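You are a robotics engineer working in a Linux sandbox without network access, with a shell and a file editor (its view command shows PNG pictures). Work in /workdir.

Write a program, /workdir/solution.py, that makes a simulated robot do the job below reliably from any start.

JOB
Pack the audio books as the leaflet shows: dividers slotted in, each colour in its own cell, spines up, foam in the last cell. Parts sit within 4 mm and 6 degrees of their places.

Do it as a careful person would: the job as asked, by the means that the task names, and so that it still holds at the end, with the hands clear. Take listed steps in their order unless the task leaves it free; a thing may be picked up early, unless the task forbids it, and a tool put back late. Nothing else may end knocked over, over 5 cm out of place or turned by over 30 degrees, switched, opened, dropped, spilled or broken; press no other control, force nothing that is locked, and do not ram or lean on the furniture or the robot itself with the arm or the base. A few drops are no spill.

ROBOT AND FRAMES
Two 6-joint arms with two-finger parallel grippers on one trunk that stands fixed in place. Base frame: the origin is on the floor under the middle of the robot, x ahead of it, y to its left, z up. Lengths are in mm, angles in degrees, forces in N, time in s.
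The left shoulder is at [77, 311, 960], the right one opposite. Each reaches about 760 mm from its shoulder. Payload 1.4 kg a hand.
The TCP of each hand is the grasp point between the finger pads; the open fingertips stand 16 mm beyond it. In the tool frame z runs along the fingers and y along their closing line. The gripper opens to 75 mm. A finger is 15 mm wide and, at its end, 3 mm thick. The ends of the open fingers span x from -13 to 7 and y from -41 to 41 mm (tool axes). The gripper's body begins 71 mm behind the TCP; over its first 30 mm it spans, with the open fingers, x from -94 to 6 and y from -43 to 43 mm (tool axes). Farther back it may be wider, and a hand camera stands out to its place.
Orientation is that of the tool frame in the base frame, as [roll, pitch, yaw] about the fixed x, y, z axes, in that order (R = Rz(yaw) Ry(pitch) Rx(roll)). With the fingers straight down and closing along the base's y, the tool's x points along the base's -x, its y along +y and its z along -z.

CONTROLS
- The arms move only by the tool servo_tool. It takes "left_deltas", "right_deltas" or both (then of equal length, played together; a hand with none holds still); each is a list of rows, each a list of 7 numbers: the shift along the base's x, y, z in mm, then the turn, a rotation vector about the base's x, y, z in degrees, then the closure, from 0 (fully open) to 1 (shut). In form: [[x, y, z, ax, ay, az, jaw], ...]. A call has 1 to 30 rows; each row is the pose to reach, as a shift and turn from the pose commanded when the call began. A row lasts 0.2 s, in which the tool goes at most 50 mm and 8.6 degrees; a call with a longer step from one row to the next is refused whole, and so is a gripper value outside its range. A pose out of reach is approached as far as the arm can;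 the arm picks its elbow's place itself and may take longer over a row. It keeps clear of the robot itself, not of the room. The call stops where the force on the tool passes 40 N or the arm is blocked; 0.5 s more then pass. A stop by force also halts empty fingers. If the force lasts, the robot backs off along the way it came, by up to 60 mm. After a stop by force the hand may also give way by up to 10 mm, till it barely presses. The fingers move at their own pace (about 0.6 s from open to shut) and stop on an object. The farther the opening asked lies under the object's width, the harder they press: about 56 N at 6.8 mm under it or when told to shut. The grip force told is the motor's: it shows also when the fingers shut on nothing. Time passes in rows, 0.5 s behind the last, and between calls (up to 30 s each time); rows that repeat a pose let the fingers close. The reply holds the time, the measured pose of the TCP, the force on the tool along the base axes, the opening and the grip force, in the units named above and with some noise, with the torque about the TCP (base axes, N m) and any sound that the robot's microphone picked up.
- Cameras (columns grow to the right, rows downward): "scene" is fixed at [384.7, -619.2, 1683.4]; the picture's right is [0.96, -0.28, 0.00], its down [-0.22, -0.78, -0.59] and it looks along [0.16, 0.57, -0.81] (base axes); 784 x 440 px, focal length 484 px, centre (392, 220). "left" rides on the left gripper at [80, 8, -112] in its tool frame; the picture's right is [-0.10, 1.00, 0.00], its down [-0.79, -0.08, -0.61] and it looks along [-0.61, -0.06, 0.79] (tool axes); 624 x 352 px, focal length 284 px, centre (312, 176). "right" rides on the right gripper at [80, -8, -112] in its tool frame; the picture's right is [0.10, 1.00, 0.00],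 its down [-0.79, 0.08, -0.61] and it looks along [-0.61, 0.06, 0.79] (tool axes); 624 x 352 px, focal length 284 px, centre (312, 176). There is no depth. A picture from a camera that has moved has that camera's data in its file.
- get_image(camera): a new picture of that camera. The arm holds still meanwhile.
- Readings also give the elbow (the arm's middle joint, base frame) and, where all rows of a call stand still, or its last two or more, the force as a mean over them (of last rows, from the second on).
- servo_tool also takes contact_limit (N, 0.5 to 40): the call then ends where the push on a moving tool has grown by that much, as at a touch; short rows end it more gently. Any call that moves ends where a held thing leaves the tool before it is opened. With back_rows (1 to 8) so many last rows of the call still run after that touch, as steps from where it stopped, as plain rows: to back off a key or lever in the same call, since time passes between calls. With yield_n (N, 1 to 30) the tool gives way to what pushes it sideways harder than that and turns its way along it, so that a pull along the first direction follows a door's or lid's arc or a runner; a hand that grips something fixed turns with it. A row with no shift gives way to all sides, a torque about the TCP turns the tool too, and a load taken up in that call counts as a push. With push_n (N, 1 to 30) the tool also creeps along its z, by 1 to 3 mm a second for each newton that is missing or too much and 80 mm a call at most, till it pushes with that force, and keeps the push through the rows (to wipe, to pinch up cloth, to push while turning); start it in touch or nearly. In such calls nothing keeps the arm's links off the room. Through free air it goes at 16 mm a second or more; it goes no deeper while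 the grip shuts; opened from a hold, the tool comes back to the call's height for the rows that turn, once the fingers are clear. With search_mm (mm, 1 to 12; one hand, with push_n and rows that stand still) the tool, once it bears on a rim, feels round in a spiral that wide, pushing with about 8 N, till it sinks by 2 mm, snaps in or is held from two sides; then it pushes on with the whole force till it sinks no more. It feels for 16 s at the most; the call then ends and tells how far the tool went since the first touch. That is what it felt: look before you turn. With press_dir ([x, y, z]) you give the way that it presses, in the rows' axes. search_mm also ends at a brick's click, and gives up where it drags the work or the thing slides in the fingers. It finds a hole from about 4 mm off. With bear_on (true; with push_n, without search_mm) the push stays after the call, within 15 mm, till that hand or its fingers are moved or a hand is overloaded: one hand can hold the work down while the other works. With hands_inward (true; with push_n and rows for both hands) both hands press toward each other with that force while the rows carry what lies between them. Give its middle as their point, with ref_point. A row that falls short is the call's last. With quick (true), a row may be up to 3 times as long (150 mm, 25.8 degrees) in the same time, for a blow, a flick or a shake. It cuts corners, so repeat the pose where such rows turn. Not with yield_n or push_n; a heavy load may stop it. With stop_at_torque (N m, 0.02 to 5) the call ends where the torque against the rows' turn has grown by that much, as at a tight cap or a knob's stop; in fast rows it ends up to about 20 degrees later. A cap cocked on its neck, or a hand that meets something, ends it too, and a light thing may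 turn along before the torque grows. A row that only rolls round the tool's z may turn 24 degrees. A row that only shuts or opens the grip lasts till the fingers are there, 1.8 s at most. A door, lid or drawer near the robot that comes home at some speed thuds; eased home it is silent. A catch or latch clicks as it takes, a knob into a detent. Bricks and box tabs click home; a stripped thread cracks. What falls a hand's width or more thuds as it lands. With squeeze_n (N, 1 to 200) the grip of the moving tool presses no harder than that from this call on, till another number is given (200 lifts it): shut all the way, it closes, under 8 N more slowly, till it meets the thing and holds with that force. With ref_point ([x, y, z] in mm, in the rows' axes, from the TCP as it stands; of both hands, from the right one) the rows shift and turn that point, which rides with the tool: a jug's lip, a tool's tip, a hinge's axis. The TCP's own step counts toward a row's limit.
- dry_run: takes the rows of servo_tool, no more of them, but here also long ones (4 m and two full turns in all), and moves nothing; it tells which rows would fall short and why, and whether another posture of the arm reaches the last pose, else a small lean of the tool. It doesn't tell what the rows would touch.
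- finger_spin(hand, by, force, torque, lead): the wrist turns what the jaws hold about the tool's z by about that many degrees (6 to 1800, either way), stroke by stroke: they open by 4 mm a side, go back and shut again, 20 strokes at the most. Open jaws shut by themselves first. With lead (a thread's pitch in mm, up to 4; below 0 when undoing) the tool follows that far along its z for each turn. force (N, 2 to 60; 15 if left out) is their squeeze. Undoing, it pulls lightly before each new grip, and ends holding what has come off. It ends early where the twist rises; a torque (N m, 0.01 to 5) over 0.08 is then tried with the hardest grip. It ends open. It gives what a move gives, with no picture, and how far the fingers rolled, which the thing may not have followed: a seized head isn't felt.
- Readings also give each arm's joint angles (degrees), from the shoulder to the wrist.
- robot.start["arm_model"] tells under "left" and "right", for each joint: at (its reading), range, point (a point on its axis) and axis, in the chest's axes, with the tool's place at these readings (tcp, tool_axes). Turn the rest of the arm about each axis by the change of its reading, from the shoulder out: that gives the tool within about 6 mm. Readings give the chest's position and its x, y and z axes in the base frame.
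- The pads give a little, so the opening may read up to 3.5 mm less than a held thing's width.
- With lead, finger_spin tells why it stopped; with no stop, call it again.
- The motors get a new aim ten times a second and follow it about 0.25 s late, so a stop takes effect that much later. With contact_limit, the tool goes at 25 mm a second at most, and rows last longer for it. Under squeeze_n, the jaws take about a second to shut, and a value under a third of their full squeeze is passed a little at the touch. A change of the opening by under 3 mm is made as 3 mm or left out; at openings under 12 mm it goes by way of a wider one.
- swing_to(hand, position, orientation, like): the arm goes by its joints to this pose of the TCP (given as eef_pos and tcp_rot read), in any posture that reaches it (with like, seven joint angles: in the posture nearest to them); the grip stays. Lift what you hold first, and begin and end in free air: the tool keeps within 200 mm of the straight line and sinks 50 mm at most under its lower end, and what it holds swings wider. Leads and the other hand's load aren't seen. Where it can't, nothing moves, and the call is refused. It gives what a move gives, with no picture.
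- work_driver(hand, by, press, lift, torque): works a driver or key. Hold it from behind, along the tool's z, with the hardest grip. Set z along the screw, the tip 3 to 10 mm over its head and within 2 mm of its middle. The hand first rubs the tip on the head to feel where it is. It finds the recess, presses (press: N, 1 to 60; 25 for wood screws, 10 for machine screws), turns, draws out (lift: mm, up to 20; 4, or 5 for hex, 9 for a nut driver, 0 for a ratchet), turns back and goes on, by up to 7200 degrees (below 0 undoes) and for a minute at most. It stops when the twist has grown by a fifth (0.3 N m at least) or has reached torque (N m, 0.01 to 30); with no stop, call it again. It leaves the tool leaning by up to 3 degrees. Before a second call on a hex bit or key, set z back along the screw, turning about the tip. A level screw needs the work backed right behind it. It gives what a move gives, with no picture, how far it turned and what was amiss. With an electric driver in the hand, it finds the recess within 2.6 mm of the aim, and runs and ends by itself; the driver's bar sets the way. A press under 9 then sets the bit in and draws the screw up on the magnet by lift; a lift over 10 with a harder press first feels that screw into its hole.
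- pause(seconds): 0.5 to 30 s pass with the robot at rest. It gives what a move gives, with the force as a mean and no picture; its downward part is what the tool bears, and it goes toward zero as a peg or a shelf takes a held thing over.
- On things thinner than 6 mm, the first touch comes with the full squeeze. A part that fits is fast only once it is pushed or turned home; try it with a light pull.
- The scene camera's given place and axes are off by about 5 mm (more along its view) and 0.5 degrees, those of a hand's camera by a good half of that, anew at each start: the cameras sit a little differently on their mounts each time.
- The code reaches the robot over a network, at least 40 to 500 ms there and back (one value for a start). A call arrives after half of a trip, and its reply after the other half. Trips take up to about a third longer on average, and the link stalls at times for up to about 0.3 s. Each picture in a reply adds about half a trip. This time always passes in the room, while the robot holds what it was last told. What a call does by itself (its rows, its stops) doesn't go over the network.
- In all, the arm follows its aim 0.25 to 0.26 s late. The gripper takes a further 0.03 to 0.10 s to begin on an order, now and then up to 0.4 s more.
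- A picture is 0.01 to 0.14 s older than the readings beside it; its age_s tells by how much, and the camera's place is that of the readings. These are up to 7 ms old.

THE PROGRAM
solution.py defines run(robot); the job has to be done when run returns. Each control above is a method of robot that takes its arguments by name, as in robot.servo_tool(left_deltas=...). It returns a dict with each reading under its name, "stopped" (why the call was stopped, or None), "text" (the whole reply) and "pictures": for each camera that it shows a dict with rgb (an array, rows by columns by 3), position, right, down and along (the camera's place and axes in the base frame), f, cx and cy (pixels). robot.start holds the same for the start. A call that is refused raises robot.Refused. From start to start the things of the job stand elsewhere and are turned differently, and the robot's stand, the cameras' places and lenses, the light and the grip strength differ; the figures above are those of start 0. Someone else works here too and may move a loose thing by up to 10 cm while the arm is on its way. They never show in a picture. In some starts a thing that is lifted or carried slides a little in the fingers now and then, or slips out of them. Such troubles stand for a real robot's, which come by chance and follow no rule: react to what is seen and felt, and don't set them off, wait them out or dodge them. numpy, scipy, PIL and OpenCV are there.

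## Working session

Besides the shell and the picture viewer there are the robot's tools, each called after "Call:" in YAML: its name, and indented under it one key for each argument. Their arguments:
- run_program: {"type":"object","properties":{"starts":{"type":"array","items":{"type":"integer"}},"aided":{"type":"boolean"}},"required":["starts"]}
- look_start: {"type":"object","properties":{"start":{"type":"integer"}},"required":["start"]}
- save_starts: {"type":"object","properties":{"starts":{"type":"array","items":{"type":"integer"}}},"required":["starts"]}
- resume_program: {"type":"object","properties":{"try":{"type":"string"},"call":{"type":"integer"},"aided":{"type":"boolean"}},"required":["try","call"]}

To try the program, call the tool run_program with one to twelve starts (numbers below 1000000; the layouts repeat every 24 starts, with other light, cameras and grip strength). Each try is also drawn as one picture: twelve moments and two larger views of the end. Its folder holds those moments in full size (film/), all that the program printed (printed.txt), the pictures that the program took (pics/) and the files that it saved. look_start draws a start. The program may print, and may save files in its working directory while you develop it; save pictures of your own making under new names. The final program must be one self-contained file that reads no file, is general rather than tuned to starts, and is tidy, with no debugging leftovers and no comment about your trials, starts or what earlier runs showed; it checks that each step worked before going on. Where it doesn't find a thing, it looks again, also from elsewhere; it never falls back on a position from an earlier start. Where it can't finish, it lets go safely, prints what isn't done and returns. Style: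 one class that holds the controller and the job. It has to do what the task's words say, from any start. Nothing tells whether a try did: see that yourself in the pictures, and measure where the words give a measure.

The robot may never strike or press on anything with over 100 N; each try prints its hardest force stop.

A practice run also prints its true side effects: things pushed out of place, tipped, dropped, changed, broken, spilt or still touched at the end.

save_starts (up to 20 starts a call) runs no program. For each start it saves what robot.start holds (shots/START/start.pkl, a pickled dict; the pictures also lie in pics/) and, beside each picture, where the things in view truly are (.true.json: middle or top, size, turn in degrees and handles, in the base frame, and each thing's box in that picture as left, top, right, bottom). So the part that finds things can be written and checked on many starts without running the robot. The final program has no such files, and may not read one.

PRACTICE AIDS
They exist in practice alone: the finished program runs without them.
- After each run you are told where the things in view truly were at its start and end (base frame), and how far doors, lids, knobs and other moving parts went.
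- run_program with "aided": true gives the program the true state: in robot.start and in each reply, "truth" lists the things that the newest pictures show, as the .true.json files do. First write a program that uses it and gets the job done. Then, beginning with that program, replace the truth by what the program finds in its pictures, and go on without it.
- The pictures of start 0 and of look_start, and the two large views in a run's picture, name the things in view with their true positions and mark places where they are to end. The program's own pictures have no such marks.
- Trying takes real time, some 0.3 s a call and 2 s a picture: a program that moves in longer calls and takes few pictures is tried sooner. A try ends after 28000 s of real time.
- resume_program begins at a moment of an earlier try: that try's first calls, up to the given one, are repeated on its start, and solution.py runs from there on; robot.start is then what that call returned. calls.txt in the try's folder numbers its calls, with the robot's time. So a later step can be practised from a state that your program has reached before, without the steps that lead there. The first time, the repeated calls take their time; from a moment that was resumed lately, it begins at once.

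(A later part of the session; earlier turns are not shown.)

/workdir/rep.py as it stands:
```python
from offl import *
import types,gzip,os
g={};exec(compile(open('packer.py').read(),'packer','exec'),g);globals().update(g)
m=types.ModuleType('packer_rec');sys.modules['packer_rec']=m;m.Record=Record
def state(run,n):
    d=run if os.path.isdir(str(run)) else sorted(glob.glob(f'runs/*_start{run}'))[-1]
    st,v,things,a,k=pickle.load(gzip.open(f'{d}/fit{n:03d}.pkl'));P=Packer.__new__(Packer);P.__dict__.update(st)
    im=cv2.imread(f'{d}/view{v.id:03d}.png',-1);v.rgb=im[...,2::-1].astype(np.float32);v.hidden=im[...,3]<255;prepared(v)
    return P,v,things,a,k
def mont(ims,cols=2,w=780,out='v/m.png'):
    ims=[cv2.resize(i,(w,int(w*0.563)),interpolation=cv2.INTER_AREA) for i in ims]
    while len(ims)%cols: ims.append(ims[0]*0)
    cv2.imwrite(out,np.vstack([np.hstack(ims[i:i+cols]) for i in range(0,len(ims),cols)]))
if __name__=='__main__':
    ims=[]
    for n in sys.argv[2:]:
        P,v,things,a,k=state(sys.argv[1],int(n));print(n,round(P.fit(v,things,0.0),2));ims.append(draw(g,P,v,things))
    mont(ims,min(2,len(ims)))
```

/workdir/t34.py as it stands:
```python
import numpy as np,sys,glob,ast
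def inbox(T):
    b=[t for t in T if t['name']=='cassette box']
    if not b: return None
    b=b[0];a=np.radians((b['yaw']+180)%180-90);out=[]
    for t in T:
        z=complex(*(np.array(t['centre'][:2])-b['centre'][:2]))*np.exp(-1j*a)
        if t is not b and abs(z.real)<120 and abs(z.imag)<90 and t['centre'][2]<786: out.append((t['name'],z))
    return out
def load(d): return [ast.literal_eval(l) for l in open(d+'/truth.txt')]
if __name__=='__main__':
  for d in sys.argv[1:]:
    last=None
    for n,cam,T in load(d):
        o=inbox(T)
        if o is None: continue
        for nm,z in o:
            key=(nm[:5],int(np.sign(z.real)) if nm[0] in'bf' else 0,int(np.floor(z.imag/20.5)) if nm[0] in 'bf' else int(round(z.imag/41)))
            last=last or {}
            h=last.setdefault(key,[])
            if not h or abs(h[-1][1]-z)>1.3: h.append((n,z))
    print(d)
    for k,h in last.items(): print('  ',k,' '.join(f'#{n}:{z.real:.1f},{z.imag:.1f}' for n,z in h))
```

```bash
cd /workdir && python3 - <<'EOF'
from t34 import *
for n,c,T in load('runs/044_start475'):
    if (334<n<400 or 478<n<505 or n>600) and c=='right':
        b=[t for t in T if t['name']=='cassette box']
        if not b: continue
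        b=b[0];a=np.radians((b['yaw']+180)%180-90);o=[]
        for x in T:
            z=complex(*(np.array(x['centre'][:2])-b['centre'][:2]))*np.exp(-1j*a)
            if x is not b and abs(z.real)<120 and (25<z.imag<90 and z.real<5 if n<400 or n>600 else z.imag<-30 and z.real>-5) and 'comb' not in x['name']: o.append(f"{x['name'][:5]}({z.real:.0f},{z.imag:.1f},{x['centre'][2]:.0f},y{x['yaw']:.0f},t{x['tilt']})")
        print(n,b['centre'][:2],b['yaw'],*o)
EOF
grep -v '^      ' runs/044_start475/log.txt | awk '/#(59|6[0-9])[0-9]/' | cut -c1-150
```

```text
335 [422.0, 22.0] 91.0 cross(-0,42.0,773,y1,t0) boxed(-59,30.0,784,y-89,t0) boxed(-60,70.1,788,y-89,t1)
339 [422.0, 22.0] 91.0 cross(-0,42.0,773,y1,t0) boxed(-59,30.0,784,y-89,t0) boxed(-60,69.1,784,y-89,t0)
343 [422.0, 22.0] 91.0 cross(-0,42.0,773,y1,t0) boxed(-59,30.0,784,y-89,t0) boxed(-60,69.1,784,y-89,t0)
350 [422.0, 22.0] 91.0 cross(-0,42.0,773,y1,t0) boxed(-59,30.0,784,y-89,t0) boxed(-57,51.0,872,y-88,t7) boxed(-60,69.1,784,y-89,t0)
355 [422.0, 22.0] 91.0 cross(-0,41.0,773,y2,t0) boxed(-59,30.0,784,y-88,t0) boxed(-59,53.0,813,y-88,t19) boxed(-60,70.1,784,y-88,t0)
359 [422.0, 22.0] 91.0 cross(-0,41.0,773,y2,t0) boxed(-59,30.0,784,y-88,t0) boxed(-50,52.9,876,y-89,t19) boxed(-60,70.1,784,y-88,t0)
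366 [422.0, 22.0] 91.0 cross(-0,41.0,773,y2,t0) boxed(-59,30.0,784,y-88,t0) boxed(-51,53.9,815,y-89,t21) boxed(-60,70.1,784,y-89,t0)
370 [422.0, 22.0] 91.0 cross(-0,41.0,773,y2,t0) boxed(-59,30.0,784,y-88,t0) boxed(-50,52.9,874,y-89,t21) boxed(-60,70.1,784,y-89,t0)
378 [422.0, 22.0] 91.0 cross(-0,41.0,773,y2,t0) boxed(-59,30.0,784,y-88,t0) boxed(-52,52.9,813,y-88,t23) boxed(-60,70.1,784,y-89,t0)
381 [422.0, 22.0] 91.0 cross(-0,41.0,773,y2,t0) boxed(-59,30.0,784,y-88,t0) boxed(-55,54.0,806,y-89,t30) boxed(-60,70.1,784,y-89,t1)
385 [422.0, 22.0] 91.0 cross(-0,41.0,773,y2,t0) boxed(-59,30.0,784,y-88,t0) boxed(-41,49.7,875,y-89,t35) boxed(-60,68.1,785,y-89,t12)
395 [422.0, 22.0] 91.0 cross(-0,40.0,773,y1,t0) boxed(-60,29.0,784,y-89,t0) boxed(-47,51.8,808,y-89,t34) boxed(-60,68.1,784,y-89,t2)
399 [422.0, 22.0] 91.0 cross(-0,42.0,773,y1,t0) boxed(-58,31.0,784,y-89,t0) boxed(-60,66.1,784,y-89,t0)
479 [422.0, 22.0] 91.0 cross(-1,-40.0,773,y2,t0) boxed(57,-50.0,784,y-88,t0) boxed(59,-73.0,897,y-88,t8)
485 [422.0, 22.0] 91.0 cross(-1,-40.0,773,y2,t0) boxed(57,-50.0,784,y-88,t0) boxed(59,-71.0,837,y-89,t10)
490 [422.0, 22.0] 91.0 cross(-1,-40.0,773,y2,t0) boxed(57,-50.0,784,y-88,t0) boxed(59,-71.0,891,y-88,t8)
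494 [422.0, 22.0] 91.0 cross(-1,-40.0,773,y2,t0) boxed(57,-50.0,784,y-88,t0) boxed(58,-69.0,824,y-89,t8)
497 [422.0, 22.0] 91.0 cross(-1,-40.0,773,y2,t0) boxed(57,-50.0,784,y-88,t0) boxed(55,-67.0,808,y-89,t1)
500 [422.0, 22.0] 91.0 cross(-1,-40.0,773,y2,t0) boxed(57,-50.0,784,y-88,t0) boxed(58,-70.0,806,y-89,t1)
504 [422.0, 22.0] 91.0 cross(-1,-40.0,773,y2,t0) boxed(57,-50.0,784,y-88,t0) boxed(58,-70.0,784,y-89,t0)
603 [422.0, 22.0] 91.0 cross(-0,42.0,773,y1,t0) boxed(-58,31.0,784,y-89,t0) boxed(-60,66.1,784,y-89,t0)
614 [422.0, 22.0] 91.0 cross(-0,42.0,773,y1,t0) boxed(-58,31.0,784,y-89,t0) boxed(-60,66.1,784,y-89,t0)
622 [422.0, 22.0] 91.0 cross(-0,42.0,773,y1,t0) boxed(-58,31.0,784,y-89,t0) boxed(-69,53.2,887,y-88,t11) boxed(-60,66.1,784,y-89,t0)
629 [422.0, 22.0] 91.0 cross(-0,42.0,773,y1,t0) boxed(-58,31.0,784,y-89,t0) boxed(-60,53.1,826,y-88,t8) boxed(-60,69.1,784,y-89,t4)
632 [422.0, 22.0] 91.0 cross(-0,42.0,773,y2,t0) boxed(-58,31.0,784,y-88,t0) boxed(-60,53.1,810,y-88,t1) boxed(-60,70.1,784,y-88,t1)
635 [422.0, 22.0] 91.0 cross(-0,42.0,773,y2,t0) boxed(-58,31.0,784,y-88,t0) boxed(-59,51.0,807,y-89,t1) boxed(-60,70.1,784,y-88,t0)
639 [422.0, 22.0] 91.0 cross(-0,42.0,773,y2,t0) boxed(-58,31.0,784,y-88,t0) boxed(-59,52.0,784,y-88,t0) boxed(-60,70.1,784,y-88,t0)
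648 [422.0, 22.0] 91.0 cross(-0,42.0,773,y2,t0) boxed(-58,31.0,784,y-88,t0) boxed(-59,52.0,784,y-88,t0) boxed(-60,70.1,784,y-88,t0)
653 [422.0, 22.0] 91.0 cross(-0,42.0,773,y2,t0) boxed(-58,31.0,784,y-88,t0) boxed(-59,52.0,784,y-88,t0) boxed(-60,70.1,784,y-88,t0)
656 [422.0, 22.0] 91.0 cross(-0,42.0,773,y2,t0) boxed(-58,31.0,784,y-88,t0) boxed(-59,52.0,784,y-88,t0) boxed(-60,70.1,784,y-88,t0)
659 [422.0, 22.0] 91.0 cross(-0,42.0,773,y2,t0) boxed(-58,31.0,784,y-88,t0) boxed(-59,52.0,784,y-88,t0) boxed(-60,70.1,784,y-88,t0)
663 [422.0, 22.0] 91.0 cross(-0,42.0,773,y2,t0) boxed(-58,31.0,784,y-88,t0) boxed(-59,52.0,784,y-88,t0) boxed(-60,70.1,784,y-88,t0)
670 [422.0, 22.0] 91.0 cross(-0,42.0,773,y2,t0) boxed(-58,31.0,784,y-88,t0) boxed(-59,52.0,784,y-88,t0) boxed(-60,70.1,784,y-88,t0)
   seen [ 10.4   8.9 112.8] [118.5  10.  126.6] in hand [ -7.2   0.2  72.3   0.1 167.4  -0.2] #590
   settle [ 8.1 10.3 85.4] [116.   10.2 100.5] #591
   glide [ 7.7 12.8 44.9] [115.7  13.1  59.9] #592
   seen [ 7.  12.2 44.9] [115.   12.3  59.7] in hand [ -7.2   0.1  71.6   0.1 167.3  -0.2] #594
   glide [ 0.7 12.  36.3] [109.7  12.2  37. ] #595
   seen [ 0.8 11.3 36.3] [109.8  11.5  37.2] in hand [ -7.4   0.2  71.6   0.  167.3  -0.2] #597
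   glide [ 3.  10.2 33. ] [112.   10.3  32.9] #598
   seen [ 2.9 10.1 32.9] [111.9  10.   33.1] in hand [ -7.1   0.2  71.2  -0.1 167.4  -0.3] #600
INSPECT purple cassette m=0.92 [-0.2  0.7 -1.8 -2.7 -0.1 -0. ] True #604
GRIP white cassette right at=[ 0.   0.  68.5] tilt=5 lean=0 roll=0 open=36 serves=True cost=5 #611
   glide [ -92.3 -323.   124.4] [  16.6 -327.3  125.2] #619
   seen [-116.4   53.   104.1] [ -9.   53.3 122.9] in hand [ 11.2   0.3  72.1   0.  177.   -0.5] #622
   settle [-107.8   50.2   83.5] [ 0.1 50.2 98.7] #626
   glide [-108.3   52.6   44.1] [-0.3 52.6 58.8] #627
   seen [-107.4   52.3   43.9] [ 0.3 52.4 60.7] in hand [ 11.6   0.3  70.8   0.  178.2  -0.7] #629
   glide [-113.6   53.1   35.5] [-4.6 52.8 36.5] #630
   seen [-112.1   52.8   34.4] [-3.1 52.7 36.7] in hand [ 11.5   0.2  71.    0.  178.9  -0.8] #632
   glide [-111.1   51.5   32.9] [-2.1 51.3 33.2] #633
   seen [-111.6   51.2   32.7] [-2.6 51.  33.1] in hand [ 11.5   0.2  71.1   0.1 179.   -0.9] #635
INSPECT white cassette m=0.86 [ 0.   0.4  0.7  0.4 -0.  -0. ] True #639
GRIP foam left at=[-5.   0.  67.1] tilt=12 lean=0 roll=0 open=53 serves=True cost=12 #639
   glide [ 96.2 258.4 122.8] [159.2 170.6 123.3] #646
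   seen [ 12.5  58.6 118.5] [120.3  58.9 123.8] in hand [-12.7  -0.1  69.2   0.2 161.9  -0.1] #649
   settle [10.3 61.3 83. ] [117.3  61.5  98.3] #651
   glide [ 7.9 61.6 44.9] [114.8  61.6  60.3] #652
   seen [ 7.  61.2 45.9] [114.1  61.4  60.1] in hand [-13.2  -0.1  69.1   0.2 161.2  -0.1] #654
   glide [ 1.  61.7 35.7] [109.   61.6  36.1] #655
   seen [ 1.5 61.1 34.1] [109.4  61.2  36.4] in hand [-12.8  -0.2  69.9   0.4 162.2  -0.1] #657
   glide [ 3.7 61.6 33. ] [111.7  61.7  33.5] #658
   seen [ 3.8 61.4 33. ] [111.8  61.8  33. ] in hand [-13.1  -0.2  70.1   0.5 161.9  -0.2] #660
INSPECT foam m=0.87 [-0.9 -0.6 -0.6 -0.6 -0.2  0. ] True #664
```

```bash
cd /workdir && awk '/GRIP white cassette right/{f=1} f' runs/044_start475/log.txt | head -50 | cut -c1-150
```

```text
GRIP white cassette right at=[ 0.   0.  68.5] tilt=5 lean=0 roll=0 open=36 serves=True cost=5 #340
      fit 314 view 139 right rackx5 m=0.54 z=2.3
      try [-0.5  0.9  0.2  0.  -0.   0.3] [ 0.1  0.4  3.2  0.  -0.5 -0. ]
   closed 16.4
   glide [-101.8 -255.8  122.4] [   7.1 -258.7  123. ] #347
      fit 315 view 140 left boxx12 m=0.58 z=2.2
      fit 316 view 141 right boxx12 m=0.56 z=4.1
      fit 317 view 141 right cassettex1 m=0.67 z=2.3
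      fit 318 view 140 left cassettex1 m=0.26 z=2.6
      fit 319 view 140 left cassettex1 m=0.32 z=0.5
   seen [-106.9   49.4  114.9] [  1.1  49.2 129.6] in hand [ -0.4   0.   62.7   0.1 175.    0.1] #350
      try [ 0.2 -0.7  2.1 -0.1  0.5  0. ] [-0.   0.2  3.2  0.  -0.5  0. ]
   settle [-107.9   50.7   82.4] [ 0.2 50.6 96.6] #351
   glide [-113.7   50.    54.6] [-5.6 50.5 68. ] #352
   wiggle [-114.4   50.    53.5] [-6.3 50.5 67.2] #353
      fit 320 view 142 left boxx12 m=0.60 z=0.9
      fit 321 view 143 right boxx12 m=0.50 z=4.2
      fit 322 view 143 right cassettex1 m=0.56 z=0.9
      fit 323 view 142 left cassettex1 m=0.26 z=0.5
      fit 324 view 142 left cassettex1 m=0.40 z=1.0
   seen [-114.6   51.6   53.3] [-6.7 52.6 68.6] in hand [ -0.7   0.   62.7   0.1 175.9   0.2] #355
Trying again: the white cassette caught on the rim
   glide [-114.    53.1  119.6] [ -6.1  54.3 134.8] #356
      fit 325 view 144 left boxx12 m=0.59 z=1.0
      fit 326 view 145 right boxx12 m=0.55 z=3.1
      fit 327 view 145 right cassettex1 m=0.58 z=0.6
      fit 328 view 144 left cassettex1 m=0.15 z=0.2
      fit 329 view 144 left cassettex1 m=0.33 z=1.2
   seen [-104.2   51.2  114.8] [  3.6  50.8 130.9] in hand [ -1.1   0.   63.3   0.1 176.2   0.1] #359
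      try [ 1.1  0.7  4.4  0.5  0.2 -0. ] [-0.1  0.3  3.9  0.  -0.7  0. ]
      try [-0.4 -1.3  2.5  0.5  0.2  0.1] [-0.1  0.2  6.4  0.2 -0.7  0. ]
      try [-0.3  0.1 -0.7  0.2 -0.1 -0. ] [-0.3  0.4  7.2  0.4 -0.8  0.1]
   settle [-107.3   51.1   84.7] [  0.7  51.1 100.1] #362
   glide [-107.4   52.4   52.8] [ 0.5 52.4 68.1] #363
   wiggle [-107.3   52.2   52.6] [ 0.6 52.1 68.3] #364
      fit 330 view 146 left boxx12 m=0.64 z=0.6
      fit 331 view 147 right boxx12 m=0.49 z=3.2
      fit 332 view 147 right cassettex1 m=0.59 z=1.0
      fit 333 view 146 left cassettex1 m=0.27 z=0.7
      fit 334 view 146 left cassettex1 m=0.38 z=0.6
   seen [-108.8   52.7   53.9] [-0.8 53.1 68.5] in hand [ -0.5   0.1  63.3   0.  175.6   0.1] #366
Trying again: the white cassette caught on the rim
   glide [-108.6   53.7  122.2] [ -0.6  54.1 136.9] #367
      fit 335 view 148 left boxx12 m=0.59 z=1.2
      fit 336 view 149 right boxx12 m=0.57 z=3.6
      fit 337 view 149 right cassettex1 m=0.63 z=1.1
      fit 338 view 148 left cassettex1 m=0.18 z=2.0
      fit 339 view 148 left cassettex1 m=0.30 z=0.9
   seen [-104.    51.6  113.7] [  3.6  51.1 131. ] in hand [ -0.9   0.   62.2  -0.  177.    0.1] #370
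      try [ 1.5 -0.6  4.1  0.3  0.3 -0.2] [-0.3  0.4  7.1  0.5 -0.8  0.1]
```

```bash
cd /workdir && python3 rep.py runs/044_start475 318 323 328 330 2>&1 | tail -5
```

```text
318 0.26
323 0.26
328 0.15
330 0.64
```

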